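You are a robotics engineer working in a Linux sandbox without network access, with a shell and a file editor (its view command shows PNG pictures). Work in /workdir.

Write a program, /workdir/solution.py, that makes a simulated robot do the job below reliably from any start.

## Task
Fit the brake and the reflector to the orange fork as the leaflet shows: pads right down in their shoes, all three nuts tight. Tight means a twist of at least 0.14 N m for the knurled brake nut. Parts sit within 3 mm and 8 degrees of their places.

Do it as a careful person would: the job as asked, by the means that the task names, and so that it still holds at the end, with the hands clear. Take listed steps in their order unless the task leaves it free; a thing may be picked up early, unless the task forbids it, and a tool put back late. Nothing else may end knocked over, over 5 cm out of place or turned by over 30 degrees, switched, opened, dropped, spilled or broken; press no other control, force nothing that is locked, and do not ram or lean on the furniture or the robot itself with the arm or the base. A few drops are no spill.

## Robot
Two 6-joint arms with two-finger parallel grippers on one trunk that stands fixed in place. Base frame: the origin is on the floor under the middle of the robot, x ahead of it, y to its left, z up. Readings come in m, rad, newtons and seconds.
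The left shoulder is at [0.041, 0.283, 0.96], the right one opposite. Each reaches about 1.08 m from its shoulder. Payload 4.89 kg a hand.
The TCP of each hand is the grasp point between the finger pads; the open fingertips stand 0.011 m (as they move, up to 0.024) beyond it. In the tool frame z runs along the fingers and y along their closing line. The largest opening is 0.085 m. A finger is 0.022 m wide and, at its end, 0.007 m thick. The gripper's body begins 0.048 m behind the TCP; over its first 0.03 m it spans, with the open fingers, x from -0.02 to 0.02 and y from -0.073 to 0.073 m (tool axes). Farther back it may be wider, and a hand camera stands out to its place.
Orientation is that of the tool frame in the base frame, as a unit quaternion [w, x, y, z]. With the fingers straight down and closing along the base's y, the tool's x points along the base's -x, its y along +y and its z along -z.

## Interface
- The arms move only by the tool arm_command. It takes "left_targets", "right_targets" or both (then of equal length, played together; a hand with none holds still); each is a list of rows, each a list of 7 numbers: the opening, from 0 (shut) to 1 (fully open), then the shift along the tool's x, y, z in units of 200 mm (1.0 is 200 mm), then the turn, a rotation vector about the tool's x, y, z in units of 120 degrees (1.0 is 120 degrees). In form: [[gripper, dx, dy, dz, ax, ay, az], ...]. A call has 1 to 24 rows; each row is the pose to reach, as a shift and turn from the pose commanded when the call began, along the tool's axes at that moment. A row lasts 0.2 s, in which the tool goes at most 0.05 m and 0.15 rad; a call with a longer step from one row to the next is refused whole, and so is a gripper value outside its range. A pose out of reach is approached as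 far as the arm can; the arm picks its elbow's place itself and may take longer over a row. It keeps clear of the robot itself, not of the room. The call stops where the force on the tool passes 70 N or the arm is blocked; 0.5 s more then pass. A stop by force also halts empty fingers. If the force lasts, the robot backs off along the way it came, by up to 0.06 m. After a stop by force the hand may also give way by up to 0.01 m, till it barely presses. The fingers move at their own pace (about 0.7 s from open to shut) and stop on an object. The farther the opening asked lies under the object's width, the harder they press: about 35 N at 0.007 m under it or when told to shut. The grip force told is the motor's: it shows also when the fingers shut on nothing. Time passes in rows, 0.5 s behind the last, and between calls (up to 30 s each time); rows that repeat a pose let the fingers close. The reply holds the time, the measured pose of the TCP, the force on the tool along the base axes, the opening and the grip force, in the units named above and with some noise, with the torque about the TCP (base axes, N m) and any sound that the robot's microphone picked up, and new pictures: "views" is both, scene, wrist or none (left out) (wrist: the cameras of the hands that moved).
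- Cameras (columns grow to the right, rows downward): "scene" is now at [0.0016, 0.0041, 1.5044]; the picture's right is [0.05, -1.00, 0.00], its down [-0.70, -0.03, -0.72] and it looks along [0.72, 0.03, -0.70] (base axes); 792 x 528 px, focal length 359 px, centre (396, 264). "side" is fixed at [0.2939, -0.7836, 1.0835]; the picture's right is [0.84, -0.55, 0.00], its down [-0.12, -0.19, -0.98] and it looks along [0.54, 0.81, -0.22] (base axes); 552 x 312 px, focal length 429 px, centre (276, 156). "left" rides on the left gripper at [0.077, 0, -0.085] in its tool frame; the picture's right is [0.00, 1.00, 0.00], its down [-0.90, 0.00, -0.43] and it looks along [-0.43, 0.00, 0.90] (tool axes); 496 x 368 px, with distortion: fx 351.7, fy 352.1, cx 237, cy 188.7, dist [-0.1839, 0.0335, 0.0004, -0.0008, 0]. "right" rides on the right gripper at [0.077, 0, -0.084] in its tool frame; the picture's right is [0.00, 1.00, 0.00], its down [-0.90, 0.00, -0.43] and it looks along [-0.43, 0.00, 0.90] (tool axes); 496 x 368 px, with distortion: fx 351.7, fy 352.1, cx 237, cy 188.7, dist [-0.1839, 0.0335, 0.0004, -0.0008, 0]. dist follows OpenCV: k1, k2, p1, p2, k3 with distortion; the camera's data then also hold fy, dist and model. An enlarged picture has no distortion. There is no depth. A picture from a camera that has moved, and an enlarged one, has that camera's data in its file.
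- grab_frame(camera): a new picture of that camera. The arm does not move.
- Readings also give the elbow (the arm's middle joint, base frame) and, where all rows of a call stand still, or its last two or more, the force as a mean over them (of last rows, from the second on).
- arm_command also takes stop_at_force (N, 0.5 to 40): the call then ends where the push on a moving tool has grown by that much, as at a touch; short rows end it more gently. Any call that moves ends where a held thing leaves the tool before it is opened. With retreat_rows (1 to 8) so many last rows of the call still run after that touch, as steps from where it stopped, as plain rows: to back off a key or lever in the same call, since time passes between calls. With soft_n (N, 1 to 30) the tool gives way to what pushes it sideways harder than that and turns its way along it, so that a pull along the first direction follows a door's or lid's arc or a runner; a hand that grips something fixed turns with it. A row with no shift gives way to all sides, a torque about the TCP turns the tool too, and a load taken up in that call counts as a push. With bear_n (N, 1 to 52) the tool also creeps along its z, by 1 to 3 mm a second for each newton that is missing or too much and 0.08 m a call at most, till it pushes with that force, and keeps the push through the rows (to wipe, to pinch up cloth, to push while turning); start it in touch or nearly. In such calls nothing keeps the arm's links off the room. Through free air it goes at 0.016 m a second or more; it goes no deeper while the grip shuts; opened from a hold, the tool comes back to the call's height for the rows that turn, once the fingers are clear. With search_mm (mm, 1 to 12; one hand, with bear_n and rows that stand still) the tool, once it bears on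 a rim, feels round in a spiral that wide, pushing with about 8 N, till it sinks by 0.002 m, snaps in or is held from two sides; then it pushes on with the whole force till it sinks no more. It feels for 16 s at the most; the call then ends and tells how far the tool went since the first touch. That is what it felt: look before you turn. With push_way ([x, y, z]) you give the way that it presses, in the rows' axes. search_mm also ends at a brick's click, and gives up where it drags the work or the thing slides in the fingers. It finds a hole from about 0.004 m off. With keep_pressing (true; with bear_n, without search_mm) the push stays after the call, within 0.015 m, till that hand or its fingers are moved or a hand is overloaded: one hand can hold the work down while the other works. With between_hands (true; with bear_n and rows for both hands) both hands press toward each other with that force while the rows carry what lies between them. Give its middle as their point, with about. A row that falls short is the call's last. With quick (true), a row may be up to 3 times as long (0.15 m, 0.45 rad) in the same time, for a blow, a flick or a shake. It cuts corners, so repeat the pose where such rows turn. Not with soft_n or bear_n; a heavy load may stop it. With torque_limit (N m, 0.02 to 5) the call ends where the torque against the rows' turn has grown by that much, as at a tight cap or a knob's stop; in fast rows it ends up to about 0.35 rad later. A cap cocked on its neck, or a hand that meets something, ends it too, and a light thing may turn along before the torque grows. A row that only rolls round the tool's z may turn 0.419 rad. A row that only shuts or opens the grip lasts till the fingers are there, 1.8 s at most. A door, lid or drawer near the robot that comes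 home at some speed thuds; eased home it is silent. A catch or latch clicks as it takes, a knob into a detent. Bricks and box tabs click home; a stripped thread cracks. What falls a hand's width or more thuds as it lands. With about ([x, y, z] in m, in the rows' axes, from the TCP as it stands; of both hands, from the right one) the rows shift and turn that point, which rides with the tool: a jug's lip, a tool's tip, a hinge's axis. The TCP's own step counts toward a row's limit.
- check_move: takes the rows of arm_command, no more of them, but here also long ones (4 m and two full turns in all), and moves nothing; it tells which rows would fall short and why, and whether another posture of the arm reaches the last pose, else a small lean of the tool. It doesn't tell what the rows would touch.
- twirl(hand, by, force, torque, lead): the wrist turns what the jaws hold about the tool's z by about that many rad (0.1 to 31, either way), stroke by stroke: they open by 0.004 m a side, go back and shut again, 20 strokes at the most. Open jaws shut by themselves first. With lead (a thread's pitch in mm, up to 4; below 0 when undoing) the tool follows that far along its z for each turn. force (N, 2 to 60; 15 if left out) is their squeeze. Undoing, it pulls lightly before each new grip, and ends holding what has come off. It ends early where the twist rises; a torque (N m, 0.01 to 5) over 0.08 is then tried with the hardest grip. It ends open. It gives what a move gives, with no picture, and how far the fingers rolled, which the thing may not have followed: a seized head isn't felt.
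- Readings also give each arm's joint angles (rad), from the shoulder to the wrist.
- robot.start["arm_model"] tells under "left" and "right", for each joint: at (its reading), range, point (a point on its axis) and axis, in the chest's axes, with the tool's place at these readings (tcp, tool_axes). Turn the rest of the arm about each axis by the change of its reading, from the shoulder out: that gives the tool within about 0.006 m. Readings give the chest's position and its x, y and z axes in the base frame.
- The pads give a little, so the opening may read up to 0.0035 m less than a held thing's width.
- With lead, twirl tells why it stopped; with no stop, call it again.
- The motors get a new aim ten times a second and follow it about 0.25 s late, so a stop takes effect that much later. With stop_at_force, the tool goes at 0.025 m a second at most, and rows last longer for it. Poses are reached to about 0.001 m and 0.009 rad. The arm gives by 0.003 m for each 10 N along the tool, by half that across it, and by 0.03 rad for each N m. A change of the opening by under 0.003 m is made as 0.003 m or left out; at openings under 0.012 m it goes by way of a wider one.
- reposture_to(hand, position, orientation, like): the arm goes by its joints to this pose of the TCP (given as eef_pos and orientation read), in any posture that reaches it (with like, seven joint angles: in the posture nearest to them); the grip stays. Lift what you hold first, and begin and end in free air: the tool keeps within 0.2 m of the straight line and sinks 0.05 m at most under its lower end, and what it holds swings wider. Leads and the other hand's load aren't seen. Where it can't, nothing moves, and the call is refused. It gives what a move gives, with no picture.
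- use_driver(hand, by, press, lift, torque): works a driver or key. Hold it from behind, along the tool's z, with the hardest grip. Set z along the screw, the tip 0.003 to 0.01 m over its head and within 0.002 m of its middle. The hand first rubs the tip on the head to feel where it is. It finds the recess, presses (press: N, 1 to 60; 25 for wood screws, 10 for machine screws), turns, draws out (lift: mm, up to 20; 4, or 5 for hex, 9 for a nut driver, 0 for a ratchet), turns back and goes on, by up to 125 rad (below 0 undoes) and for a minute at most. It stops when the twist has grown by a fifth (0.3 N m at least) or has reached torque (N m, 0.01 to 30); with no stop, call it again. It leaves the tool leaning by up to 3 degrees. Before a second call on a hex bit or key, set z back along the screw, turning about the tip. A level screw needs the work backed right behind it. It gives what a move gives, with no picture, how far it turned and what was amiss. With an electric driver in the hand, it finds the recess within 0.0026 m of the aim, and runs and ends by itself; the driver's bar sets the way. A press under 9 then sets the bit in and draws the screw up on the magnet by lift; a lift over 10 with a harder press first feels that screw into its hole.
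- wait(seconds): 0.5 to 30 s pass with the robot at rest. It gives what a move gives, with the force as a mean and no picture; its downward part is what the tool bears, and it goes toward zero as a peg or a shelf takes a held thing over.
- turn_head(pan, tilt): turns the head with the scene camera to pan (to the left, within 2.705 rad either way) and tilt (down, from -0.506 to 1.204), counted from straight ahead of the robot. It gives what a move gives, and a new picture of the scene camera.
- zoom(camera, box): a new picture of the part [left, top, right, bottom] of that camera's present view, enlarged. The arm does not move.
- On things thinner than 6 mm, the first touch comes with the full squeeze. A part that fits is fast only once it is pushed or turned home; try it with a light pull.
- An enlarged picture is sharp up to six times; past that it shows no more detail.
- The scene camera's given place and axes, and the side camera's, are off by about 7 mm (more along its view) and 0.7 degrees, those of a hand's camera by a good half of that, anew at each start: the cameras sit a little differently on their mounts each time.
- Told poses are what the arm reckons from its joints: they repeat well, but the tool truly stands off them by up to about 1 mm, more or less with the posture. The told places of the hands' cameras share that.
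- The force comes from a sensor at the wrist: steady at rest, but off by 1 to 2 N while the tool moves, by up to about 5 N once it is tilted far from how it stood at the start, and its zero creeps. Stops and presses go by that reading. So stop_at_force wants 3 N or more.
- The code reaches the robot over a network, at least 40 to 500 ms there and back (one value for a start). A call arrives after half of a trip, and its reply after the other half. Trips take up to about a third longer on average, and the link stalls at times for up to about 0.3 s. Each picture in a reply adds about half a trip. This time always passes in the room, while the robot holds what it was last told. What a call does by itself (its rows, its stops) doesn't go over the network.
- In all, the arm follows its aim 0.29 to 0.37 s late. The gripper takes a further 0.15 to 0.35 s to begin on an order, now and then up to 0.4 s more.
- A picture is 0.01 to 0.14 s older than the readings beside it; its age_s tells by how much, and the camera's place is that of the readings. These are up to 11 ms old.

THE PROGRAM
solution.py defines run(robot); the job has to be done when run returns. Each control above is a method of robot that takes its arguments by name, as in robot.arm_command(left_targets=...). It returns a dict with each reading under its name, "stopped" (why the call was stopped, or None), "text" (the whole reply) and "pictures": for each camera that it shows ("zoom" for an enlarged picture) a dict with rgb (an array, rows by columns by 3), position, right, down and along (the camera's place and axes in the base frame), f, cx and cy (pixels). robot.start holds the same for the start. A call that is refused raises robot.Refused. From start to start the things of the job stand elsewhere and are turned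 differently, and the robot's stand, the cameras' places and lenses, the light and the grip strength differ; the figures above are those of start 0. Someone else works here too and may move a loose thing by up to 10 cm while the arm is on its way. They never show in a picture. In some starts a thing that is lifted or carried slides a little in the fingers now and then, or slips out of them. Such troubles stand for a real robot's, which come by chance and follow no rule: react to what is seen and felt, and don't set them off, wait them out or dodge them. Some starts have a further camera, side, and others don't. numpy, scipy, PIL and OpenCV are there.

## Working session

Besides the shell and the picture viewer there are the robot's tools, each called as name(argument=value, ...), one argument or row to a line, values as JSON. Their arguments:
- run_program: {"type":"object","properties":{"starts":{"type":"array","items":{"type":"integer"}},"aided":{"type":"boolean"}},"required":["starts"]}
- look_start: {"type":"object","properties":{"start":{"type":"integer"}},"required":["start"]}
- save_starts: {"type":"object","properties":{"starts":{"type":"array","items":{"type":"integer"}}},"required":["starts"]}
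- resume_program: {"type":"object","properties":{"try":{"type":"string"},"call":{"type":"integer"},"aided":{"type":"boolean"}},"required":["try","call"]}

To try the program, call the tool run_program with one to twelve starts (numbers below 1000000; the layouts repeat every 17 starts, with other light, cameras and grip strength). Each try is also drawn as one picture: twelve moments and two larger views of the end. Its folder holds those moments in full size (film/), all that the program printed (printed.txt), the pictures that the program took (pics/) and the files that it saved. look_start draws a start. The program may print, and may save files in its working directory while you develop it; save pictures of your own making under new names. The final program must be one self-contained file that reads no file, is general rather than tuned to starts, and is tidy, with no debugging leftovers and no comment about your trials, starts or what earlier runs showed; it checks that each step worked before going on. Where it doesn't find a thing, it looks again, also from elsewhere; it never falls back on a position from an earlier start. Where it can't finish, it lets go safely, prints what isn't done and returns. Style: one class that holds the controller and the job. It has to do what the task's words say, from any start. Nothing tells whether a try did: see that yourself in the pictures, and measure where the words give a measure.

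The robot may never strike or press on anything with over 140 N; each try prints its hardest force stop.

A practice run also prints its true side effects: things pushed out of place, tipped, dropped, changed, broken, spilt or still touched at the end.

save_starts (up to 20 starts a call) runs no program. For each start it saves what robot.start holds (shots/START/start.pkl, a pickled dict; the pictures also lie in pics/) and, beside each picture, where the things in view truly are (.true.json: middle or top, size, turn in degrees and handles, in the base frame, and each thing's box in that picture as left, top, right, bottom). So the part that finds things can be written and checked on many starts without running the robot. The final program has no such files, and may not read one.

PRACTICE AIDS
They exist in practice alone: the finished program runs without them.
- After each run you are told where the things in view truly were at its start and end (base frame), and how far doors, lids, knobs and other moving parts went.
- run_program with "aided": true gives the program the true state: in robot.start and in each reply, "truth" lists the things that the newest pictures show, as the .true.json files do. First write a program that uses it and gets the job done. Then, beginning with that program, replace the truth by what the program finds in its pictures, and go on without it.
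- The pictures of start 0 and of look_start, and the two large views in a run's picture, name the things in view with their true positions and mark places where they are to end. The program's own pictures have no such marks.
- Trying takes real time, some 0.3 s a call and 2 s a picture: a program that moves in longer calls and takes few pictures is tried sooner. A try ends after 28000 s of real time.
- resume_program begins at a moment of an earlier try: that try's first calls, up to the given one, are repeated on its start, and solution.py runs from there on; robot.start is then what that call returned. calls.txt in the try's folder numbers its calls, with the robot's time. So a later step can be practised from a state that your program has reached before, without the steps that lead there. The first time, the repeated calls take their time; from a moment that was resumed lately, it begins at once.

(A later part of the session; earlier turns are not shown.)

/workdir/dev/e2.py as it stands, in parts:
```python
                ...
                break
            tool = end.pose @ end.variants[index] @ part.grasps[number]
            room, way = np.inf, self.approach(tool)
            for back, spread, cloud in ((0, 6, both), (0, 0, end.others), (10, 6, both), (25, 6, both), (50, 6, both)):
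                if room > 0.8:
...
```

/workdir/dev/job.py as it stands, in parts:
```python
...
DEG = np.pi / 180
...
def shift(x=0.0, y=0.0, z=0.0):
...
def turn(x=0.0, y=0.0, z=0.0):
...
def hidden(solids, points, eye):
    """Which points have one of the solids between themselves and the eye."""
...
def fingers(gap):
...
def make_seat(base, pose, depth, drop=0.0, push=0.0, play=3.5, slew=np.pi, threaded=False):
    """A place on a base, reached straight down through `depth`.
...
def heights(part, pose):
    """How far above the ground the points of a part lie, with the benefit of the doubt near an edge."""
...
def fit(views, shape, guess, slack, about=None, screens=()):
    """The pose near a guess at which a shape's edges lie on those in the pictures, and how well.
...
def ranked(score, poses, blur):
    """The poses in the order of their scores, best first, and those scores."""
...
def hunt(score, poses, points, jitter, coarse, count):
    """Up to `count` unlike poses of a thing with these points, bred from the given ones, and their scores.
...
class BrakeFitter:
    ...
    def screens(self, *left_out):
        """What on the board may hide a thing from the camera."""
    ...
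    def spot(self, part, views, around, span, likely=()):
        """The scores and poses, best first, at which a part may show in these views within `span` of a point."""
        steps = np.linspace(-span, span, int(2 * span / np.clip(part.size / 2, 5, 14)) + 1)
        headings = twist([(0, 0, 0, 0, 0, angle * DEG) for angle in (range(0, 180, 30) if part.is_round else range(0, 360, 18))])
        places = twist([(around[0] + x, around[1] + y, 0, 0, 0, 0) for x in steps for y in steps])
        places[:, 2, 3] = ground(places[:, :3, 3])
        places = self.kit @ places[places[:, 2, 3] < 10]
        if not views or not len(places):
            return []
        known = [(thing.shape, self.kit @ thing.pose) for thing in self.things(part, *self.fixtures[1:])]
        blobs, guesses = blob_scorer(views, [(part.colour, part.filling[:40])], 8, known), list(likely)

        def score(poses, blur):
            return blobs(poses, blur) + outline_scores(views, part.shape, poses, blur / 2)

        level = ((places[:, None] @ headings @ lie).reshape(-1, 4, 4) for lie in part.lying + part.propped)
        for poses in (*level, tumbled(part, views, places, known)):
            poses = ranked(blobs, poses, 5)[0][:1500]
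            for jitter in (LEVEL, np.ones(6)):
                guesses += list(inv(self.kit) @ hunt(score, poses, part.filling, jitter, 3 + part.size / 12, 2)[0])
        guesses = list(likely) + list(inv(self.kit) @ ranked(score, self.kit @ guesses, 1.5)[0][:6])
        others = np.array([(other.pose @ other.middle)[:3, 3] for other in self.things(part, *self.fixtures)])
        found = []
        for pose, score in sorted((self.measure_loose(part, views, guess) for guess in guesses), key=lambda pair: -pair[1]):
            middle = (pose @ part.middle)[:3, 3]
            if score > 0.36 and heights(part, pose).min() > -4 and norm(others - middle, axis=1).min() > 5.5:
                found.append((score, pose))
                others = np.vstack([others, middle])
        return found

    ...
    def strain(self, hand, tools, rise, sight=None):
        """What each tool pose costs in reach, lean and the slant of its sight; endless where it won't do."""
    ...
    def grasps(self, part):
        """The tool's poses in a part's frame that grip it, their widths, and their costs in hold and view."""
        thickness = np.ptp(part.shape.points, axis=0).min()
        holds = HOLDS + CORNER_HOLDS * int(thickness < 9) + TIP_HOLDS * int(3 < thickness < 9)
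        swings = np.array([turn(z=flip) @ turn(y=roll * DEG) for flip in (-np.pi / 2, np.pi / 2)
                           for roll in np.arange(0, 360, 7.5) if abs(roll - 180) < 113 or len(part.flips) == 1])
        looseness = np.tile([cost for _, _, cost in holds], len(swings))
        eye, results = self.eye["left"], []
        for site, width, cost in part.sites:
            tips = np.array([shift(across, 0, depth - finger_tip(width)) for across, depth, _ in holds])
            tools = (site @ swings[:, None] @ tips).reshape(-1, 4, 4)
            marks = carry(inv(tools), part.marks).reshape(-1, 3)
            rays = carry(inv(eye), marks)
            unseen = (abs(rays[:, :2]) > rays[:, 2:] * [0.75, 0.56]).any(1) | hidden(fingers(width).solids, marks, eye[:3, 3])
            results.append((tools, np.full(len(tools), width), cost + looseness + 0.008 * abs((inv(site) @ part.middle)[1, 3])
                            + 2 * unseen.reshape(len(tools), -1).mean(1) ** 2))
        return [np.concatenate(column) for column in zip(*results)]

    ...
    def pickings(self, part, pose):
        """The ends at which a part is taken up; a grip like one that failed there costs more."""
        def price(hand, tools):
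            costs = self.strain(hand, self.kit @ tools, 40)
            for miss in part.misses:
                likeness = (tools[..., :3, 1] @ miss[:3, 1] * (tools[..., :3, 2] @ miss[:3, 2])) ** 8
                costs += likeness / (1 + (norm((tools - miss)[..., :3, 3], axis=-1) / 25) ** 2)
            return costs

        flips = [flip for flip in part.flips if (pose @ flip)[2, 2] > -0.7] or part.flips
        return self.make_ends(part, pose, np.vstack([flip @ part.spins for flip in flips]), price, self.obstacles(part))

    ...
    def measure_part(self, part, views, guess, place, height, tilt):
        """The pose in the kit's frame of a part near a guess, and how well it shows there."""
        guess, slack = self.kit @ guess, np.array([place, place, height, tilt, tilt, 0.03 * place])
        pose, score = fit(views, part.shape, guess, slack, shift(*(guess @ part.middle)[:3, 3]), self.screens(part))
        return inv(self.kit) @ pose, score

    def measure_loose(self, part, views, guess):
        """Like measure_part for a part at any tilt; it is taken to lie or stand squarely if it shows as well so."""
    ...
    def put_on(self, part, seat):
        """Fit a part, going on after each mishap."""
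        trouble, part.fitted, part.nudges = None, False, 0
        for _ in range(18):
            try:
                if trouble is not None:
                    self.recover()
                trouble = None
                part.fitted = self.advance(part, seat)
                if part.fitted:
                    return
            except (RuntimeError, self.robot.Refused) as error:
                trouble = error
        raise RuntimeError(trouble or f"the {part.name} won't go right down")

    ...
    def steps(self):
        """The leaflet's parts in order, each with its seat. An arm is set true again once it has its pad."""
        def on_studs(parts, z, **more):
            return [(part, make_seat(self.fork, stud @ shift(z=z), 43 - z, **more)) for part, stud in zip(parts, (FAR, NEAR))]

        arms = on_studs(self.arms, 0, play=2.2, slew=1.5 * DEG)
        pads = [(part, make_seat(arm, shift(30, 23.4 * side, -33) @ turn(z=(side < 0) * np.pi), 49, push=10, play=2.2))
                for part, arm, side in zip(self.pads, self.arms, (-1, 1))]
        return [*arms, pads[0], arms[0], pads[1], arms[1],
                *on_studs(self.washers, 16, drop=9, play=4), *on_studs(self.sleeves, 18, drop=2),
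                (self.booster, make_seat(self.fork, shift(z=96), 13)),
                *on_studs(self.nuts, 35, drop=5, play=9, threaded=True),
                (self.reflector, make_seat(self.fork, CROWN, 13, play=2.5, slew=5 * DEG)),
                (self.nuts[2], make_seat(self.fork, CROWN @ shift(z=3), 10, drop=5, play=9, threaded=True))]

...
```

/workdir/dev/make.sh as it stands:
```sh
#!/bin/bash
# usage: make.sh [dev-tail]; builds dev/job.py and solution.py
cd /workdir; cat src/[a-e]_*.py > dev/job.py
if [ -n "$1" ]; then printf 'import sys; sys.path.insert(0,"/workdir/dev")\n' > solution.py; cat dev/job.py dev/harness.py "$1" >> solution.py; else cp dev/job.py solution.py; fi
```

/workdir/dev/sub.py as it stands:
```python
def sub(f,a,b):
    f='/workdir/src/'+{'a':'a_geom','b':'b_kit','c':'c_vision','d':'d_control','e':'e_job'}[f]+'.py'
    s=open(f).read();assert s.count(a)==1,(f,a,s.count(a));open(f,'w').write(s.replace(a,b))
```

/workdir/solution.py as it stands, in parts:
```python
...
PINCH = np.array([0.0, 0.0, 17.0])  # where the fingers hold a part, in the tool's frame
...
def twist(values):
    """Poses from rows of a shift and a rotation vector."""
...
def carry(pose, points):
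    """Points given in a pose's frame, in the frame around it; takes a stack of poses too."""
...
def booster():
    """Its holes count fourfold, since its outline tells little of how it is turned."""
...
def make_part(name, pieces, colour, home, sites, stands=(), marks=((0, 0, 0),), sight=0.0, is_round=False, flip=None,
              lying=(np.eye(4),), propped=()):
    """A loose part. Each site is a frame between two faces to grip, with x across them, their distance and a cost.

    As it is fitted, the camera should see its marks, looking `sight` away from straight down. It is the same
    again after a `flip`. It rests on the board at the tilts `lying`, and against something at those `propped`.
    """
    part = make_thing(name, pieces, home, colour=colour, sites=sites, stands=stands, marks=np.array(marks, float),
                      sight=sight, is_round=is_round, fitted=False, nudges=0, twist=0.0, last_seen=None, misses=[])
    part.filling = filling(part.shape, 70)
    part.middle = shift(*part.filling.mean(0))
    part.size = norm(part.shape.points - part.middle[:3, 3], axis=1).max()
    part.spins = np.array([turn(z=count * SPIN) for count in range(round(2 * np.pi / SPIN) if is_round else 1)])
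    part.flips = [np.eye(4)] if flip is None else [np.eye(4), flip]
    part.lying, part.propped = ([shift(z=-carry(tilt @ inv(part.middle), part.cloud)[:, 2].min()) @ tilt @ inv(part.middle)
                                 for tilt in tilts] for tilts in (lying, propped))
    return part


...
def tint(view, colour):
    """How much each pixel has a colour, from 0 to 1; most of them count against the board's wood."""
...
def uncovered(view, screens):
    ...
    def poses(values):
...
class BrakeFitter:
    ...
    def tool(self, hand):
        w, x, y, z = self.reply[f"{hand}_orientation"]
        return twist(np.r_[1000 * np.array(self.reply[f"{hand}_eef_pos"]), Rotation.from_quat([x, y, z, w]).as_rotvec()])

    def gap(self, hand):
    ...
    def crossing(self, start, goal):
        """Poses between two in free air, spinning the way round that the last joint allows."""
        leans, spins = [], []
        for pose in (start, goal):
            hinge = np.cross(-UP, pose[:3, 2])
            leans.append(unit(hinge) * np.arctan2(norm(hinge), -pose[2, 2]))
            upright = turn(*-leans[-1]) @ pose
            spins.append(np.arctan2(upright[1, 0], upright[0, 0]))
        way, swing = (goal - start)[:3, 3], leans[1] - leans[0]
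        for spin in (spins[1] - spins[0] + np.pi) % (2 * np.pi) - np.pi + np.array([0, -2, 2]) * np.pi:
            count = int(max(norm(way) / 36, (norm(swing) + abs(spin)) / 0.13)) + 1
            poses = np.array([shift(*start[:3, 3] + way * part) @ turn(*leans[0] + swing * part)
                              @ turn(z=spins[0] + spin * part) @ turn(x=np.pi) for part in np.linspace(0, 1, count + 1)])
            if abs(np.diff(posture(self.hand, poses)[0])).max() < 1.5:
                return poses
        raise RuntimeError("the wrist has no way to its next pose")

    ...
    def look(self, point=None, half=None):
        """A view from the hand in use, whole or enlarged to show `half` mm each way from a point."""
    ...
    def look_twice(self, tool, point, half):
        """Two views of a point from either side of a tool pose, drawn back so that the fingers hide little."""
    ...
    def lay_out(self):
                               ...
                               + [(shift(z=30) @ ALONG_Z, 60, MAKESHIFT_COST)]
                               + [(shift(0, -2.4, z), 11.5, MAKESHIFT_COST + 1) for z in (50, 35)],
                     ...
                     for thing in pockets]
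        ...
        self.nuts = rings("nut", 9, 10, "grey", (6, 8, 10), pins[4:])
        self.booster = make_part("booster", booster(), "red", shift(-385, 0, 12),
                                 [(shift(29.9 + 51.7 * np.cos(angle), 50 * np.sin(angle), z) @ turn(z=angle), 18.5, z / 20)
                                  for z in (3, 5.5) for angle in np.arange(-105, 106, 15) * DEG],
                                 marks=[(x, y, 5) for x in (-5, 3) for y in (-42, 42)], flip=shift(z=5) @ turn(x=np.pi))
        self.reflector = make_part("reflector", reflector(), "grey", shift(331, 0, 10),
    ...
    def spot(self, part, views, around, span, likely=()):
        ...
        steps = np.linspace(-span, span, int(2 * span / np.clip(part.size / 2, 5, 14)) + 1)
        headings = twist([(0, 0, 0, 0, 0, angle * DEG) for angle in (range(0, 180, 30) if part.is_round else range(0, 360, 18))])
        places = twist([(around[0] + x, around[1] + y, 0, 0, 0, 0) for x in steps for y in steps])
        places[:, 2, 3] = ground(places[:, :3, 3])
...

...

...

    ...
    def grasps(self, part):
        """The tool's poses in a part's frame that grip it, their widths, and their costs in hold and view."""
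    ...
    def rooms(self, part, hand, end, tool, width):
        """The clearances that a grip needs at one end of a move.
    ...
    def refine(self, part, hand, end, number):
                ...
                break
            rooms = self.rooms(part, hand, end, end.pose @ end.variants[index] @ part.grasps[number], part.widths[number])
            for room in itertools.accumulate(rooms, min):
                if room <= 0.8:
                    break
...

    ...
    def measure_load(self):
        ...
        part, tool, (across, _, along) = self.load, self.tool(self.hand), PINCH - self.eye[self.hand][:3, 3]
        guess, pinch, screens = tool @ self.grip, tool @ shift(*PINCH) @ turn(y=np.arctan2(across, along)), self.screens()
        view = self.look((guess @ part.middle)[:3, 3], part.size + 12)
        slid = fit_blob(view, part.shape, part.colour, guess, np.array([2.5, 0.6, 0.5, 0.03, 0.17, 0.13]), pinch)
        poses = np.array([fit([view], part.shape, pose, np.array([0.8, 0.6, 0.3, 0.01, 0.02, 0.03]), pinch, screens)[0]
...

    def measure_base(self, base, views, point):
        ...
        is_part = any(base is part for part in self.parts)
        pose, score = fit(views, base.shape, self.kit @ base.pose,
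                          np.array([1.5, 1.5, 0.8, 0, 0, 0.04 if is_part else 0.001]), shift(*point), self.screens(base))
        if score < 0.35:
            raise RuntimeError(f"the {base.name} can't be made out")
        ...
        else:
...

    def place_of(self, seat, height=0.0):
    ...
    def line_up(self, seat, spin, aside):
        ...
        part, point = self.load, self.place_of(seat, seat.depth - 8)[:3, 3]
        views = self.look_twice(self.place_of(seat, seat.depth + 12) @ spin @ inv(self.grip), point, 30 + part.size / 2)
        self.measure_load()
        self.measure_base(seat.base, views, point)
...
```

```bash
cd /workdir; cat src/c_vision.py; cat dev/harness.py dev/full.py
```

```text
# ------------------------------------------------------------------ pictures

def make_view(picture, mount=np.eye(4), screens=()):
    """An undistorted picture with its camera, and the shapes that stand in its way."""
    told = from_axes(picture["right"], picture["down"], picture["along"], 1000 * np.array(picture["position"]))
    image = cv2.GaussianBlur(np.log(picture["rgb"].astype("f4") + 25), (0, 0), 0.7)
    return Record(rgb=picture["rgb"], image=image, told=told, camera=told @ mount, f=picture["f"],
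                  centre=np.array([picture["cx"], picture["cy"]]) - 0.5, screens=list(screens), edges=None)


def project(view, points):
    local = (points - view.camera[:3, 3]) @ view.camera[:3, :3]
    return local[..., :2] / np.maximum(local[..., 2:], 1) * view.f + view.centre


def in_frame(view, pixels):
    return ((pixels > 3) & (pixels < np.array(view.rgb.shape[1::-1]) - 4)).all(-1)


def pixel_index(view, pixels):
    index = np.clip(pixels + 0.5, 0, np.array(view.rgb.shape[1::-1]) - 1).astype(int)
    return index[..., 1], index[..., 0]


def pixels_per_mm(view, point):
    return view.f / norm(point - view.camera[:3, 3])


def calibrate(views):
    """How a hand's camera truly sits on its mount, from the points that several views share.

    Gives that pose and the points, or None where the views share too few.
    """
    sift, features, pairs = cv2.SIFT_create(contrastThreshold=0.015), [], []
    for view in views:
        spots, looks = sift.detectAndCompute(cv2.cvtColor(view.rgb, cv2.COLOR_RGB2GRAY), None)
        if len(spots) > 10:
            flat = (np.array([spot.pt for spot in spots]) - 0.25 - view.centre) / view.f
            features.append((view.told, np.c_[flat, np.ones(len(flat))], looks))
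    for (told_a, rays_a, looks_a), (told_b, rays_b, looks_b) in itertools.combinations(features, 2):
        if norm((told_a - told_b)[:3, 3]) > 20:
            pairs += [(told_a, rays_a[best.queryIdx], told_b, rays_b[best.trainIdx])
                      for best, second in cv2.BFMatcher().knnMatch(looks_a, looks_b, k=2)
                      if best.distance < 0.7 * second.distance]
    if len(pairs) < 60:
        return None
    told_a, rays_a, told_b, rays_b = (np.array(column) for column in zip(*pairs))

    def crossings(values):
        a, b = told_a @ twist(values), told_b @ twist(values)
        way_a, way_b = np.einsum("nij,nj->ni", a[:, :3, :3], rays_a), np.einsum("nij,nj->ni", b[:, :3, :3], rays_b)
        across, base = np.cross(way_a, way_b), (b - a)[:, :3, 3]
        depth = (np.cross(base, way_b) * across).sum(1) / (across ** 2).sum(1)
        return (unit(across) * base).sum(1) * 220 / depth, a[:, :3, 3] + way_a * depth[:, None], depth

    values, usual = np.zeros(6), np.repeat([50, 0.1], 3)
    misses, _, depth = crossings(values)
    sound = (abs(misses) < 12) & (depth > 80) & (depth < 450)
    for scale in (3, 1, 0.3):
        values = least_squares(lambda v: np.r_[crossings(v)[0][sound], v / usual], values,
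                               loss="cauchy", f_scale=scale, x_scale=usual).x
    misses, points, _ = crossings(values)
    points = points[sound & (abs(misses) < 0.5)]
    return (twist(values), points) if len(points) > 50 else None


def visible(view, shape, pose, screens=()):
    """The numbers of the shape's edge points that show in a view, thinned where an edge is seen end on."""
    eye = view.camera[None, :3, 3]
    own_eye = carry(inv(pose), eye)[0]
    sight = unit(own_eye - shape.points)
    front_a, front_b = (sight * shape.face_a).sum(1) > 0, (sight * shape.face_b).sum(1) > 0
    seen = np.flatnonzero(np.where(shape.smooth, front_a != front_b, front_a | front_b)
                          & (np.arange(len(sight)) * 0.618 % 1 < 2 * norm(np.cross(sight, shape.along), axis=1))
                          & in_frame(view, project(view, carry(pose, shape.points))))
    for other, place in [(shape, pose)] + [screen for screen in (*view.screens, *screens) if screen[0] is not shape]:
        points = carry(inv(place) @ pose, shape.points[seen])
        seen = seen[~hidden(other.solids, points, carry(inv(place), eye)[0])]
    return seen


def edge_distances(view):
    """For each of eight directions, how far each pixel is from an edge that runs that way."""
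    if view.edges is None:
        smooth = cv2.GaussianBlur(view.image, (0, 0), 1.0)
        dx, dy = (cv2.Sobel(smooth, cv2.CV_32F, *order) * 1000 for order in ((1, 0), (0, 1)))
        level = max(2.5 * np.median(np.hypot(dx, dy).max(2)), 120)
        on_edge = cv2.Canny(dx.astype("i2"), dy.astype("i2"), 0.7 * level, 1.4 * level, L2gradient=True) > 0
        way = np.arctan2(-2 * (dx * dy).sum(2), (dy ** 2 - dx ** 2).sum(2))
        masks = (on_edge & (np.cos(way - k * np.pi / 4) > 0.7) for k in range(8))
        view.edges = np.array([cv2.distanceTransform(np.uint8(~mask), cv2.DIST_L2, 3).clip(0, 999) for mask in masks], "f2")
    return view.edges


def edge_hits(view, shape, chosen, poses, tolerance):
    """For each pose and each of the chosen edge points, how near a like edge of the picture lies: from 0 to 1."""
    pixels = project(view, carry(poses, shape.points[chosen]))
    way = project(view, carry(poses, shape.points[chosen] + shape.along[chosen])) - pixels
    sector = np.round(np.arctan2(way[..., 1], way[..., 0]) * 8 / np.pi).astype(int) % 8
    distance = edge_distances(view)[(sector, *pixel_index(view, pixels))].astype("f4")
    return 1 / (1 + (distance / max(1, tolerance * pixels_per_mm(view, poses[0, :3, 3]))) ** 2)


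def edge_scores(views, shape, poses, tolerance, screens=()):
    """For poses much like the first, the share of the shape's edges that the pictures bear out."""
    hits = [np.zeros((len(poses), 10))]
    for view in views:
        seen = visible(view, shape, poses[0], screens)
        hits.append(edge_hits(view, shape, seen[::1 + len(seen) // 250], poses, tolerance))
    return np.hstack(hits).mean(1)


def outline_scores(views, shape, poses, tolerance):
    """Like edge_scores for poses of all kinds, without regard to what hides an edge."""
    chosen, scores = np.random.default_rng(0).permutation(np.flatnonzero(~shape.smooth))[:80], []
    for view in views:
        eyes = carry(inv(poses), view.camera[None, :3, 3])[:, 0]
        front = np.any([eyes @ faces.T > (shape.points[chosen] * faces).sum(1)
                        for faces in (shape.face_a[chosen], shape.face_b[chosen])], 0)
        scores.append((edge_hits(view, shape, chosen, poses, tolerance) * front).sum(1) / front.sum(1))
    return np.mean(scores, 0)


def edge_planes(view, shape, pose, seen, span):
    """Seek a picture's edge within span of each point: planes through the eye, and their weights."""
    points = carry(pose, shape.points[seen])
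    pixels = project(view, points)
    along = unit(project(view, points + shape.along[seen] @ pose[:3, :3].T) - pixels)
    across, scale = along[:, ::-1] * [-1, 1], pixels_per_mm(view, points.mean(0))
    width = max(span * scale, 2)
    steps, profile = np.arange(-np.ceil(width) - 1.5, np.ceil(width) + 1.6, 0.5), 0
    for aside in np.array([-1, 0, 1]) * max(1, 0.4 * scale):
        grid = (pixels[:, None] + across[:, None] * steps[:, None] + along[:, None] * aside).astype("f4")
        profile = profile + cv2.remap(view.image, grid, None, cv2.INTER_LINEAR, borderMode=cv2.BORDER_REPLICATE) / 3
    slope, steps = norm(profile[:, 2:] - profile[:, :-2], axis=2), steps[2:-2]
    before, here, after = slope[:, :-2], slope[:, 1:-1], slope[:, 2:]
    merit = np.where((here >= before) & (here >= after), np.sqrt(here) * np.exp(-(steps / width) ** 2), 0)
    best = np.arange(len(seen)), merit.argmax(1)
    offset = steps[best[1]] + 0.25 * (before - after)[best] / np.minimum((before - 2 * here + after)[best], -1e-9)
    level = ((pixels - view.centre) * across).sum(1) + offset
    planes = unit(np.c_[across, -level / view.f]) @ view.camera[:3, :3].T
    return planes, np.where(merit[best] > 0, np.minimum(1, here[best] / 0.08), 0)


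def fit(views, shape, guess, slack, about=None, screens=()):
    """The pose near a guess at which a shape's edges lie on those in the pictures, and how well.

    slack is the likely error of the guess, along and about the axes of the frame `about`.
    """
    about = guess if about is None else about
    slack, rest, rng = np.maximum(slack, 1e-4), inv(about) @ guess, np.random.default_rng(0)
    extent = max(norm(carry(rest, shape.points).std(0)), 4)
    tolerance, herd = slack[:3].max() / 2, np.zeros((1, 6))
    spread = 1.3 * slack
    while tolerance > 0.3:
        herd = np.vstack([herd, herd[rng.integers(len(herd), size=700)] + spread * rng.normal(size=(700, 6))])
        scores = edge_scores(views, shape, about @ twist(herd) @ rest, tolerance, screens)
        herd = herd[np.argsort(0.002 * ((herd / slack) ** 2).sum(1) - scores)[:25]]
        spread = np.minimum(0.5 * slack, tolerance * np.repeat([1, 1 / extent], 3))
        tolerance *= 0.65
    values = herd[0]
    for span in (1.2, 0.8, 0.6, 0.4, 0.4):
        pose, rows = about @ twist(values) @ rest, [np.zeros((0, 8))]
        for view in views:
            seen = visible(view, shape, pose, screens)
            if len(seen):
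                planes, weights = edge_planes(view, shape, pose, seen, span)
                points = carry(pose, shape.points[seen])
                own, arms = planes @ about[:3, :3], carry(inv(about), points) - values[:3]
                misses = ((points - view.camera[:3, 3]) * planes).sum(1)
                rows.append(np.c_[own, np.cross(arms, own), misses, weights])
        rows, change = np.vstack(rows), np.zeros(6)
        slopes, misses, weights = rows[:, :6], rows[:, 6], rows[:, 7]
        for _ in range(5):
            weighed = slopes.T * weights ** 2 / (1 + ((misses + slopes @ change) * 3 / span) ** 2) / 0.5 ** 2
            change = -np.linalg.solve(weighed @ slopes + np.diag(slack ** -2), weighed @ misses + values / slack ** 2)
        values = values + change
    pose = about @ twist(values) @ rest
    return pose, edge_scores(views, shape, pose[None], 0.4, screens)[0]


def tint(view, colour):
    """How much each pixel has a colour, from 0 to 1; most of them count against the board's wood."""
    red, green, blue = cv2.split(view.image)
    wood = (red - blue > -0.05) & (red - blue < 0.7) & (red > np.percentile(red, 25))
    redness, yellowness = (hue - np.median(hue[wood] if wood.any() else hue) for hue in (red - green, green - blue))
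    shades = {"orange": [(red - blue - 0.8) / 0.3], "blue": [(blue - red - 0.05) / 0.2],
              "grey": [(-redness - yellowness - 0.05) / 0.12, (redness + 0.25) / 0.08],
              "red": [(redness - 0.3) / 0.2, (0.55 * redness - yellowness) / 0.1],
              "brass": [(yellowness - 0.1) / 0.15, (0.25 - redness) / 0.1]}[colour]
    return np.min(shades, 0).clip(0, 1)


def covered(view, screens):
    """1 at the pixels that one of these shapes covers, else 0."""
    mask = np.zeros(view.rgb.shape[:2], "u1")
    for shape, pose in screens:
        for solid in shape.solids:
            corners = project(view, carry(pose, solid.corners)).clip(-9999, 9999)
            cv2.fillConvexPoly(mask, cv2.convexHull(np.int32(corners + 0.5)), 1)
    return mask


def uncovered(view, screens):
    return 1 - cv2.dilate(covered(view, screens), np.ones((7, 7)))


def fit_blob(view, shape, colour, guess, slack, about):
    """A rough pose, maybe far from the guess, at which a shape shows its edges and fills the blob of its colour."""
    shade = (2 * tint(view, colour) - 1) * uncovered(view, [screen for screen in view.screens if screen[0] is not shape])
    area = (covered(view, [(shape, guess)]) * (shade != 0)).sum() + 100

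    def poses(values):
        return about @ twist(values.T * slack) @ inv(about) @ guess

    def costs(values):
        masks = (covered(view, [(shape, pose)]) for pose in poses(values))
        filled = np.array([cv2.mean(shade, mask)[0] * cv2.countNonZero(mask) for mask in masks]) / area
        return 0.01 * (values ** 2).sum(0) - filled - outline_scores([view], shape, poses(values), 0.6)

    return poses(differential_evolution(costs, [(-3, 3)] * 6, strategy="randtobest1bin", maxiter=60, tol=0, seed=0,
                                        polish=False, x0=np.zeros(6), vectorized=True, updating="deferred").x)


def blob_scorer(views, cues, coarse, known=()):
    """A function of poses and a blur that tells how well they put points on blobs of their colour.

    cues are pairs of a colour and points in the thing's frame. What the known shapes cover is passed over.
    """
    tints = [(view, points, tint(view, colour) * uncovered(view, [*view.screens, *known]))
             for view in views for colour, points in cues]

    def blurred(shade, spread):
        size = (2 * int(1.22 * spread) + 1,) * 2
        return cv2.blur(cv2.blur(shade, size), size)

    def score(poses, blur):
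        scores, shown = np.zeros(len(poses)), np.ones(len(poses))
        for view, points, shade in tints:
            scale = pixels_per_mm(view, poses[:, :3, 3].mean(0))
            blobs = blurred(shade, 0.6 * blur * scale) - blurred(shade, (1.2 * blur + 0.6 * coarse) * scale)
            pixels = project(view, carry(poses, points))
            inside = in_frame(view, pixels)
            scores += (blobs[pixel_index(view, pixels)] * inside).mean(1)
            shown += inside.mean(1)
        return scores / np.sqrt(shown * len(tints) ** 2 / (len(tints) + 1))

    return score


def ranked(score, poses, blur):
    """The poses in the order of their scores, best first, and those scores."""
    poses = np.random.default_rng(0).permutation(poses)
    scores = np.concatenate([score(batch, blur) for batch in np.array_split(poses, 1 + len(poses) // 3000)])
    order = np.argsort(-scores)
    return poses[order], scores[order]


def tumbled(part, views, places, known, count=60000):
    """Poses at any tilt that put some of a part where, over one of the places, its colour shows from all sides."""
    lifted = np.vstack([shift(z=height) @ places for height in range(0, 111, 7)])
    cores = ranked(blob_scorer(views, [(part.colour, np.zeros((1, 3)))], 8, known), lifted, 5)[0][:30, :3, 3]
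    rng, poses = np.random.default_rng(0), np.tile(np.eye(4), (count, 1, 1))
    poses[:, :3, :3] = Rotation.from_quat(rng.normal(size=(count, 4))).as_matrix()
    poses[:, :3, 3] = rng.choice(cores, count) - np.einsum("nij,nj->ni", poses[:, :3, :3], rng.choice(part.filling, count))
    return poses


def hunt(score, poses, points, jitter, coarse, count):
    """Up to `count` unlike poses of a thing with these points, bred from the given ones, and their scores.

    The blur shrinks from `coarse` as they breed; jitter weighs the base's six axes.
    """
    rng, extent = np.random.default_rng(0), max(norm(points.std(0)), 6)
    for blur in np.geomspace(coarse, coarse / 6, 9):
        poses, scores = (column[:3000] for column in ranked(score, poses, blur))
        order, marks, leaders = np.arange(len(poses)), carry(poses, points[:12]), []
        while len(order) and len(leaders) < 3 * count:
            leaders.append(order[0])
            unlike = norm(marks - marks[0], axis=2).mean(1) > 0.4 * extent
            order, marks = order[unlike], marks[unlike]
        best, scores = poses[leaders], scores[leaders]
        steps = twist(rng.normal(size=(120 * len(best), 6)) * jitter * blur * np.repeat([0.6, 0.6 / extent], 3))
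        poses = np.repeat(best, 120, 0)
        pivots = carry(poses, points.mean(0)[None])[:, 0]
        steps[:, :3, 3] += pivots - np.einsum("nij,nj->ni", steps[:, :3, :3], pivots)
        poses = np.vstack([best, steps @ poses])
    return best[:count], scores[:count]


# ================= dev harness
import pickle,time,os,traceback,inspect as _ins
np.set_printoptions(precision=2,suppress=True,linewidth=170)
import builtins
def print(*a):
    with open('log.txt','a') as f: builtins.print(*a,file=f)
    if str(a[0]).startswith(('Stopped','RESULT')): builtins.print(*a)
_S=Record(n=0,calls=0,job=None,t0=time.time(),truth=[])
def _draw(view,items,screens=(),up=1.):
    im=(255*(view.rgb/255.)**.75).astype('u1')
    for m,T,col in items:
        k=visible(view,m,T,screens);uv=project(view,carry(T,m.points[k]))
        for u,v in uv: cv2.circle(im,(int(u*16),int(v*16)),12,col,-1,cv2.LINE_AA,4)
    return im
_fit=fit
def _things(r):
    T=r.get('truth')
    return [] if not T else T['things'] if isinstance(T,dict) else T
def _err(shape,T):
    j=_S.job;p=[p for p in j.parts if p.shape is shape]
    if not p or j.kit is None: return ''
    p=p[0];c=carry(T,((shape.points.min(0)+shape.points.max(0))/2)[None])[0]
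    L=[t for t in _S.truth if p.name.split()[0] in t['name'] and not(p.name=='booster' and 'sleeve' in t['name']) and not(p.name=='reflector' and 'nut' in t['name'])]
    if not L: return ''
    t=min(L,key=lambda t:norm(1000*np.array(t['centre'])-c));e=(c-1000*np.array(t['centre']))@j.kit[:3,:3]
    yw='' if p.is_round else f" dyaw {(np.degrees(np.arctan2(T[1,0],T[0,0]))-t['yaw']+180)%360-180:.0f}"
    return f"err {np.round(e,1)}{yw} tilt {np.degrees(np.arccos(T[2,2].clip(-1,1))):.0f}/{t.get('tilt')}"
def fit(views,shape,guess,slack,about=None,screens=()):
    T,q=_fit(views,shape,guess,slack,about,screens);_S.n+=1
    f=_ins.currentframe().f_back;who=f.f_code.co_name
    while who.startswith('<') or who=='measure_part': f=f.f_back;who=f.f_code.co_name
    ab=guess if about is None else about;d=untwist(inv(ab)@T@inv(guess)@ab)*[1,1,1,57.3,57.3,57.3]
    print(f'  fit{_S.n:03d} {who} q={q:.2f}',np.round(d,1),_err(shape,T))
    if views: cv2.imwrite(f'f{_S.n:03d}_{who}.jpg',_draw(views[0],[(shape,T,(0,255,0))],screens)[...,::-1],[1,88])
    if who=='measure_load': _S.ml=not getattr(_S,'ml',False)
    if (_S.ml if who=='measure_load' else q<.5 and who!='measure_loose'): pickle.dump(([Record(**{**v.__dict__,'edges':None,'image':None}) for v in views],shape,guess,slack,about,screens),open(f'f{_S.n:03d}.pkl','wb'))
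    return T,q
class _Robot:
    def __init__(s,r): s._r=r;s.start=r.start;s.Refused=r.Refused
    def __getattr__(s,k):
        def f(**a):
            r=getattr(s._r,k)(**a);_S.calls+=1
            if _things(r): _S.truth=_things(r)
            if r.get('stopped'): print(f'  STOP call {_S.calls}:',r['stopped'][:110])
            if 'sound' in r or 'hear' in r.get('text','').lower(): print(f'  SOUND call {_S.calls}:',r.get('sound'))
            return r
        return f
def _trace(name):
    g=getattr(BrakeFitter,name,None)
    if g is None: return
    def f(s,*a,**k):
        t=time.time()
        try: r=g(s,*a,**k)
        except (RuntimeError,LookupError) as e:
            if not hasattr(e,'told'): e.told=1;print(f'{_S.calls} t={s.reply["time_s"]:.0f} TROUBLE in {name}: {e}'+('' if type(e) in(RuntimeError,LookupError) else traceback.format_exc()))
            raise
        arg=' '.join(x.name for x in a if hasattr(x,'name'))
        if name=='route' and r is None: txt='NONE'
        elif name in('plan','route'):
            txt= f'cost {r.cost:.2f} {r.hand} w{r.width} seat {r.seat.base.name} '
            if r.cost<np.inf:
                txt+=f'g{np.round(carry(r.grasp,PINCH[None])[0])} '
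                for T in (s.kit@(a[1] if name=='plan' else a[0].pose)@r.turned@r.grasp,s.kit@pose_on(r.seat)@r.spin@r.grasp):
                    txt+=f'[lean {np.degrees(np.arccos(-T[2,2].clip(-1,1))):.0f} az {np.degrees(np.arctan2(T[1,2],T[0,2])):.0f} camz {T[2,0]:.1f} spare {reach(r.hand,T):.0f}]'
        elif name=='plan_strokes': T=s.kit@a[1].base.pose@a[1].pose@r.grasp;txt=f'{r.hand} swing {r.swing/DEG:.0f} lean {np.degrees(np.arccos(-T[2,2].clip(-1,1))):.0f} az {np.degrees(np.arctan2(T[1,2],T[0,2])):.0f} camz {T[2,0]:.1f} spare {reach(r.hand,T):.0f}'
        else: txt='' if r is None else f'{len(r)} found' if isinstance(r,list) else str(r)[:60]
        if name in('put_on','survey'): save(s)
        if name=='check_seat': txt=f'off {np.round(offset(a[0],a[1])*[1,1,1,57.3,57.3,57.3],1)}'
        h=s.hand;print(f'{_S.calls} t={s.reply["time_s"]:.0f} {name} {arg}: {txt}'+('' if name in('plan','route') else f' gap {s.gap(h):.1f} F {s.force()}')+(f' h {s.height_over(a[0]):.1f}' if name in('slide','insert') else '')+f' ({time.time()-t:.0f}s)')
        return r
    setattr(BrakeFitter,name,f)
for _n in 'survey calibrate find_kit spot route take line_up slide bear_down insert check_seat put_on screw search confirm nudge recover plan_strokes catch_thread twist_held'.split(): _trace(_n)
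_KEEP='aim opening lens eye mount hand kit grip width'.split()
def save(j):
    d={k:getattr(j,k,None) for k in _KEEP};parts=[(p.pose,p.fitted,p.last_seen,p is j.load) for p in j.parts]
    pickle.dump((d,parts,_S.calls,_S.n),open(f'state{_S.calls}.pkl','wb'));print('SAVED',_S.calls)
def begin(robot,state=None):
    r=_Robot(robot)
    if state is None: _S.job=BrakeFitter(r);return _S.job
    j=BrakeFitter.__new__(BrakeFitter);d,parts,_S.calls,_S.n=pickle.load(open('/workdir/runs/'+state,'rb'));j.__dict__.update(d);j.robot=r;j.reply=robot.start
    j.lay_out();j.load=None;_S.job=j
    for p,(p.pose,p.fitted,p.last_seen,held) in zip(j.parts,parts):
        if held: j.load=p
    return j
def show(j,tag=''):
    h=j.hand;print(tag,_S.calls,'tcp',(inv(j.kit)@j.tool(h))[:3,3],'F',j.force(),'T',np.round(j.reply[h+'_torque'],3).tolist(),'gap',round(j.gap(h),1),j.reply[h+'_grasp_force'])
def snap(j,name,point=None,half=None):
    v=j.look(None if point is None else carry(j.kit,np.array([point],float))[0],half);cv2.imwrite(name+'.jpg',_draw(v,[])[...,::-1]);return v
def tru(j):
    r=j.robot.grab_frame(camera=j.hand)
    for t in r['truth']['things'] if isinstance(r['truth'],dict) else r['truth']:
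        if 'nut' in t['name'] and t['centre'][2]>.8: print('   truth',t['centre'],t['yaw'],t['tilt'])
def yaw(j,point):
    r=j.robot.grab_frame(camera=j.hand);T=r['truth']['things'] if isinstance(r['truth'],dict) else r['truth']
    T=[t for t in T if 'nut' in t['name'] and norm(1000*np.array(t['centre'][:2])-point[:2])<10]
    return (T[0]['yaw'],T[0]['centre']) if T else None
def tz(j,axis): return j.reply[f"{j.hand}_torque"][2] + np.cross((j.tool(j.hand) - axis)[:3, 3] / 1000, j.force())[2]
def ang(j,axis,tool): return untwist(inv(axis) @ j.tool(j.hand) @ inv(tool) @ axis)[5]
def verdict(j):
    if 'truth' not in j.robot.start: return
    seen={}
    for x in (20,135):
        j.inspect(np.array([x,0,80]),60,1,260)
        for cam in (j.hand,'scene'):
            r=j.robot.grab_frame(camera=cam)
            for t in r['truth']['things'] if isinstance(r['truth'],dict) else r['truth']: seen[t['name'],tuple(t['centre'])]=t
    jig=[t for t in seen.values() if t['name']=='fork jig']
    K=shift(*1000*np.array(jig[0]['centre'][:2]),739)@turn(z=jig[0]['yaw']*DEG)@shift(-2.5) if jig else j.kit
    for t in sorted(seen.values(),key=lambda t:t['name']):
        print('TRUE',t['name'],np.round(carry(inv(K),1000*np.array([t['centre']]))[0]),(t['yaw']-(jig[0]['yaw'] if jig else -90)+180)%360-180,t.get('tilt'))
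    j.park()
def run(robot):
    j=begin(robot)
    try: j.work()
    except Exception: print('Stopped CRASH',traceback.format_exc()[-600:])
    print('RESULT',sum(p.fitted for p in j.parts),round(time.time()-_S.t0),round(time.process_time()))
    if j.load is None: verdict(j)
```

```bash
cd /workdir; cp -r src src_ctx10b; cd dev; cat > /tmp/ed.py <<'EOF'
from sub import sub
sub('e','''        """The pose in the kit's frame of a part near a guess, and how well it shows there."""
        guess, slack = self.kit @ guess, np.array([place, place, height, tilt, tilt, 0.03 * place])
        pose, score = fit(views, part.shape, guess, slack, shift(*(guess @ part.middle)[:3, 3]), self.screens(part))
        return inv(self.kit) @ pose, score
''','''        """The pose in the kit's frame of a part near a guess, and how well it shows there: 0 if sunk in the board."""
        guess, slack = self.kit @ guess, np.array([place, place, height, tilt, tilt, 0.03 * place])
        pose, score = fit(views, part.shape, guess, slack, shift(*(guess @ part.middle)[:3, 3]), self.screens(part))
        pose = inv(self.kit) @ pose
        return pose, score * (heights(part, pose).min() > -4)
''')
sub('e','''        for pose, score in sorted((self.measure_loose(part, views, guess) for guess in guesses), key=lambda pair: -pair[1]):
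            middle = (pose @ part.middle)[:3, 3]
            if score > 0.36 and heights(part, pose).min() > -4 and norm(others - middle, axis=1).min() > 5.5:
''','''        for pose, score in sorted(measured, key=lambda pair: -pair[1]):
            middle = (pose @ part.middle)[:3, 3]
            if score > 0.36 and norm(others - middle, axis=1).min() > 5.5:
''')
sub('e','''        found = []
        for pose, score in sorted(measured''','''        measured, found = [self.measure_loose(part, views, guess) for guess in guesses], []
        for pose, score in sorted(measured''')
sub('e','''        def score(poses, blur):
            return blobs(poses, blur) + outline_scores''','''        def likeness(poses, blur):
            return blobs(poses, blur) + outline_scores''')
sub('e','hunt(score, poses, part.filling','hunt(likeness, poses, part.filling')
sub('e','ranked(score, self.kit @ guesses','ranked(likeness, self.kit @ guesses')
sub('e','''            unseen = (abs(rays[:, :2]) > rays[:, 2:] * [0.75, 0.56]).any(1) | hidden(fingers(width).solids, marks, eye[:3, 3])
            results.append((tools, np.full(len(tools), width), cost + looseness + 0.008 * abs((inv(site) @ part.middle)[1, 3])
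                            + 2 * unseen.reshape(len(tools), -1).mean(1) ** 2))
''','''            out_of_view = (abs(rays[:, :2]) > rays[:, 2:] * [0.75, 0.56]).any(1)
            unseen = (out_of_view | hidden(fingers(width).solids, marks, eye[:3, 3])).reshape(len(tools), -1).mean(1)
            overhang = abs((inv(site) @ part.middle)[1, 3])
            results.append((tools, np.full(len(tools), width), cost + looseness + 0.008 * overhang + 2 * unseen ** 2))
''')
sub('e','''        """The ends at which a part is taken up; a grip like one that failed there costs more."""
        def price(hand, tools):
            costs = self.strain(hand, self.kit @ tools, 40)
''','''        """The ends at which a part is taken up.

        A grip like one that failed there costs more, and so do steep fingers on a thin part, since they ride over it.
        """
        def price(hand, tools):
            is_steep = -tools[..., 2, 2] > np.cos(34 * DEG)
            costs = self.strain(hand, self.kit @ tools, 40) + 3 * is_steep * (heights(part, pose).max() < 4)
''')
sub('e','''        pads = [(part, make_seat(arm, shift(30, 23.4 * side, -33) @ turn(z=(side < 0) * np.pi), 49, push=10, play=2.2))
                for part, arm, side in zip(self.pads, self.arms, (-1, 1))]
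''','''        shoes = shift(30, -23.4, -33) @ turn(z=np.pi), shift(30, 23.4, -33)
        pads = [(part, make_seat(arm, shoe, 49, push=10, play=2.2))
                for part, arm, shoe in zip(self.pads, self.arms, shoes)]
''')
sub('e','for _ in range(18):','for _ in range(24):')
EOF
python /tmp/ed.py 2>&1 || PYTHONPATH=. python /tmp/ed.py; cd ..; dev/make.sh; awk 'length>120 {print FILENAME": "FNR": "length}' src/*.py
```

```text
Traceback (most recent call last):
  File "/tmp/ed.py", line 1, in <module>
    from sub import sub
ModuleNotFoundError: No module named 'sub'
src/b_kit.py: 93: 123
src/c_vision.py: 93: 124
src/c_vision.py: 212: 121
src/c_vision.py: 267: 123
src/d_control.py: 22: 121
src/d_control.py: 101: 121
src/d_control.py: 158: 121
src/e_job.py: 47: 123
src/e_job.py: 124: 129
src/e_job.py: 285: 122
src/e_job.py: 390: 122
src/e_job.py: 404: 121
src/e_job.py: 469: 121
src/e_job.py: 681: 126
```

```bash
cd /workdir/dev; cat > /tmp/ed.py <<'EOF'
from sub import sub
sub('b','''    part.lying, part.propped = ([shift(z=-carry(tilt @ inv(part.middle), part.cloud)[:, 2].min()) @ tilt @ inv(part.middle)
                                 for tilt in tilts] for tilts in (lying, propped))
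    return part
''','''    part.lying, part.propped = ([grounded(part, tilt) for tilt in tilts] for tilts in (lying, propped))
    return part


def grounded(part, tilt):
    """The pose of a part at this tilt with its middle over the origin and its lowest point at no height."""
    pose = tilt @ inv(part.middle)
    return shift(z=-carry(pose, part.cloud)[:, 2].min()) @ pose
''')
sub('c','''        masks = (on_edge & (np.cos(way - k * np.pi / 4) > 0.7) for k in range(8))
        view.edges = np.array([cv2.distanceTransform(np.uint8(~mask), cv2.DIST_L2, 3).clip(0, 999) for mask in masks], "f2")
''','''        masks = (np.uint8(~on_edge | (np.cos(way - k * np.pi / 4) <= 0.7)) for k in range(8))
        view.edges = np.array([cv2.distanceTransform(mask, cv2.DIST_L2, 3).clip(0, 999) for mask in masks], "f2")
''')
sub('c','''    shade = (2 * tint(view, colour) - 1) * uncovered(view, [screen for screen in view.screens if screen[0] is not shape])
''','''    others = [screen for screen in view.screens if screen[0] is not shape]
    shade = (2 * tint(view, colour) - 1) * uncovered(view, others)
''')
sub('c','''    poses[:, :3, :3] = Rotation.from_quat(rng.normal(size=(count, 4))).as_matrix()
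    poses[:, :3, 3] = rng.choice(cores, count) - np.einsum("nij,nj->ni", poses[:, :3, :3], rng.choice(part.filling, count))
''','''    poses[:, :3, :3] = turns = Rotation.from_quat(rng.normal(size=(count, 4))).as_matrix()
    poses[:, :3, 3] = rng.choice(cores, count) - np.einsum("nij,nj->ni", turns, rng.choice(part.filling, count))
''')
sub('d','''        w, x, y, z = self.reply[f"{hand}_orientation"]
        return twist(np.r_[1000 * np.array(self.reply[f"{hand}_eef_pos"]), Rotation.from_quat([x, y, z, w]).as_rotvec()])
''','''        place, (w, x, y, z) = np.array(self.reply[f"{hand}_eef_pos"]), self.reply[f"{hand}_orientation"]
        return twist(np.r_[1000 * place, Rotation.from_quat([x, y, z, w]).as_rotvec()])
''')
sub('d','''                              @ turn(z=spins[0] + spin * part) @ turn(x=np.pi) for part in np.linspace(0, 1, count + 1)])
''','''                              @ turn(z=spins[0] + spin * part) @ turn(x=np.pi)
                              for part in np.linspace(0, 1, count + 1)])
''')
sub('e','''        self.booster = make_part("booster", booster(), "red", shift(-385, 0, 12),
                                 [(shift(29.9 + 51.7 * np.cos(angle), 50 * np.sin(angle), z) @ turn(z=angle), 18.5, z / 20)
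                                  for z in (3, 5.5) for angle in np.arange(-105, 106, 15) * DEG],
''','''        arch = [shift(29.9 + 51.7 * np.cos(angle), 50 * np.sin(angle)) @ turn(z=angle)
                for angle in np.arange(-105, 106, 15) * DEG]
        self.booster = make_part("booster", booster(), "red", shift(-385, 0, 12),
                                 [(site @ shift(z=z), 18.5, z / 20) for z in (3, 5.5) for site in arch],
''')
sub('e','''        headings = twist([(0, 0, 0, 0, 0, angle * DEG) for angle in (range(0, 180, 30) if part.is_round else range(0, 360, 18))])
''','''        angles = range(0, 180, 30) if part.is_round else range(0, 360, 18)
        headings = twist([(0, 0, 0, 0, 0, angle * DEG) for angle in angles])
''')
sub('e','''            rooms = self.rooms(part, hand, end, end.pose @ end.variants[index] @ part.grasps[number], part.widths[number])
            for room in itertools.accumulate(rooms, min):
''','''            tool = end.pose @ end.variants[index] @ part.grasps[number]
            for room in itertools.accumulate(self.rooms(part, hand, end, tool, part.widths[number]), min):
''')
sub('e','''        guess, pinch, screens = tool @ self.grip, tool @ shift(*PINCH) @ turn(y=np.arctan2(across, along)), self.screens()
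        view = self.look((guess @ part.middle)[:3, 3], part.size + 12)
''','''        guess, pinch = tool @ self.grip, tool @ shift(*PINCH) @ turn(y=np.arctan2(across, along))
        view, screens = self.look((guess @ part.middle)[:3, 3], part.size + 12), self.screens()
''')
sub('e','''        pose, score = fit(views, base.shape, self.kit @ base.pose,
                          np.array([1.5, 1.5, 0.8, 0, 0, 0.04 if is_part else 0.001]), shift(*point), self.screens(base))
''','''        slack = np.array([1.5, 1.5, 0.8, 0, 0, 0.04 if is_part else 0.001])
        pose, score = fit(views, base.shape, self.kit @ base.pose, slack, shift(*point), self.screens(base))
''')
sub('e','''        views = self.look_twice(self.place_of(seat, seat.depth + 12) @ spin @ inv(self.grip), point, 30 + part.size / 2)
''','''        above = self.place_of(seat, seat.depth + 12) @ spin @ inv(self.grip)
        views = self.look_twice(above, point, 30 + part.size / 2)
''')
EOF
PYTHONPATH=. python /tmp/ed.py; cd ..; dev/make.sh; awk 'length>120 {print FILENAME": "FNR": "length": "$0}' src/*.py; python -m pyflakes solution.py 2>&1 | head; cat dev/plancheck.py | head -40
```

```text
src/d_control.py: 159: 121:             least = min(least, heights(load, tool @ self.grip).min(), self.part_clearance(load, tool @ self.grip, cloud))
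src/e_job.py: 471: 121:                 self.origin = make_seat(stand.base, stand.pose @ turn(z=offset(part, stand)[5]), stand.depth, stand.drop)
src/e_job.py: 684: 126:             return [(part, make_seat(self.fork, stud @ shift(z=z), 43 - z, **more)) for part, stud in zip(parts, (FAR, NEAR))]
python3.13: No module named pyflakes
from off import *
def kit_of(n):
    b=[t for t in truth(n) if t['name']=='brake booster'][0]['centre']
    return shift(1000*b[0],1000*b[1]-344,739)@turn(z=-np.pi/2)
def txt(s,part,r,start):
    if r.cost==np.inf: return 'NONE'
    t=f'{r.cost:.2f} {r.hand[0]} w{r.width} {r.seat.base.name} '
    for T in (s.kit@start@r.turned@r.grasp,s.kit@pose_on(r.seat)@r.spin@r.grasp):
        t+=f'[l{np.degrees(np.arccos(-T[2,2].clip(-1,1))):.0f} az{np.degrees(np.arctan2(T[1,2],T[0,2])):.0f} c{T[2,0]:.1f} sp{reach(r.hand,T):.0f}]'
    return t+str(np.round(carry(r.grasp,PINCH[None])[0]))
def make(n):
    j=BrakeFitter(R0(n));j.kit=kit_of(n);j.hand='left'
    for a,side in zip(j.arms,(-1,1)):
        t=[t for t in truth(n) if t['name'].startswith(a.name[:5])][0];c=(a.shape.points.min(0)+a.shape.points.max(0))/2
        a.pose=inv(j.kit)@shift(*1000*np.array(t['centre']))@turn(z=t['yaw']*DEG)@turn(y=8*DEG*(t['tilt']>40))@turn(x=side*t['tilt']*DEG)@shift(*-c)
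        if t['tilt']>40: a.pose=shift(z=max(0,-heights(a,a.pose).min()))@a.pose
    return j
def solve(j,part,seat,out):
    for _ in range(6):
        t=time.time()
        r=j.route(part,seat)
        if r is None: out(f'  {part.name:11s} NO GRIP {time.time()-t:.0f}s');return False
        out(f'  {part.name:11s} '+txt(j,part,r,part.pose)+f' {time.time()-t:.0f}s');part.pose=pose_on(r.seat);j.hand=r.hand
        if r.seat is seat: return True
def one(n):
    j=make(n);L=[f'START {n} {j.kit[:3,3]}']
    for part,seat in j.steps():
        if is_on(part,seat): continue
        solve(j,part,seat,L.append);part.pose=pose_on(seat)
        if seat.threaded:
            t=time.time();r=j.plan_strokes(part,seat);T=j.kit@part.pose@r.grasp;j.hand=r.hand
            L.append(f'     strokes {r.hand} swing {r.swing/DEG:.0f} lean {np.degrees(np.arccos(-T[2,2].clip(-1,1))):.0f} az {np.degrees(np.arctan2(T[1,2],T[0,2])):.0f} camz {T[2,0]:.1f} spare {reach(r.hand,T):.0f} {time.time()-t:.0f}s')
    return '\n'.join(L)
if __name__=='__main__':
    from multiprocessing import Pool
    for r in Pool(os.cpu_count()).imap(one,list(map(int,sys.argv[1:])) or range(17)): print(r,flush=True)
```

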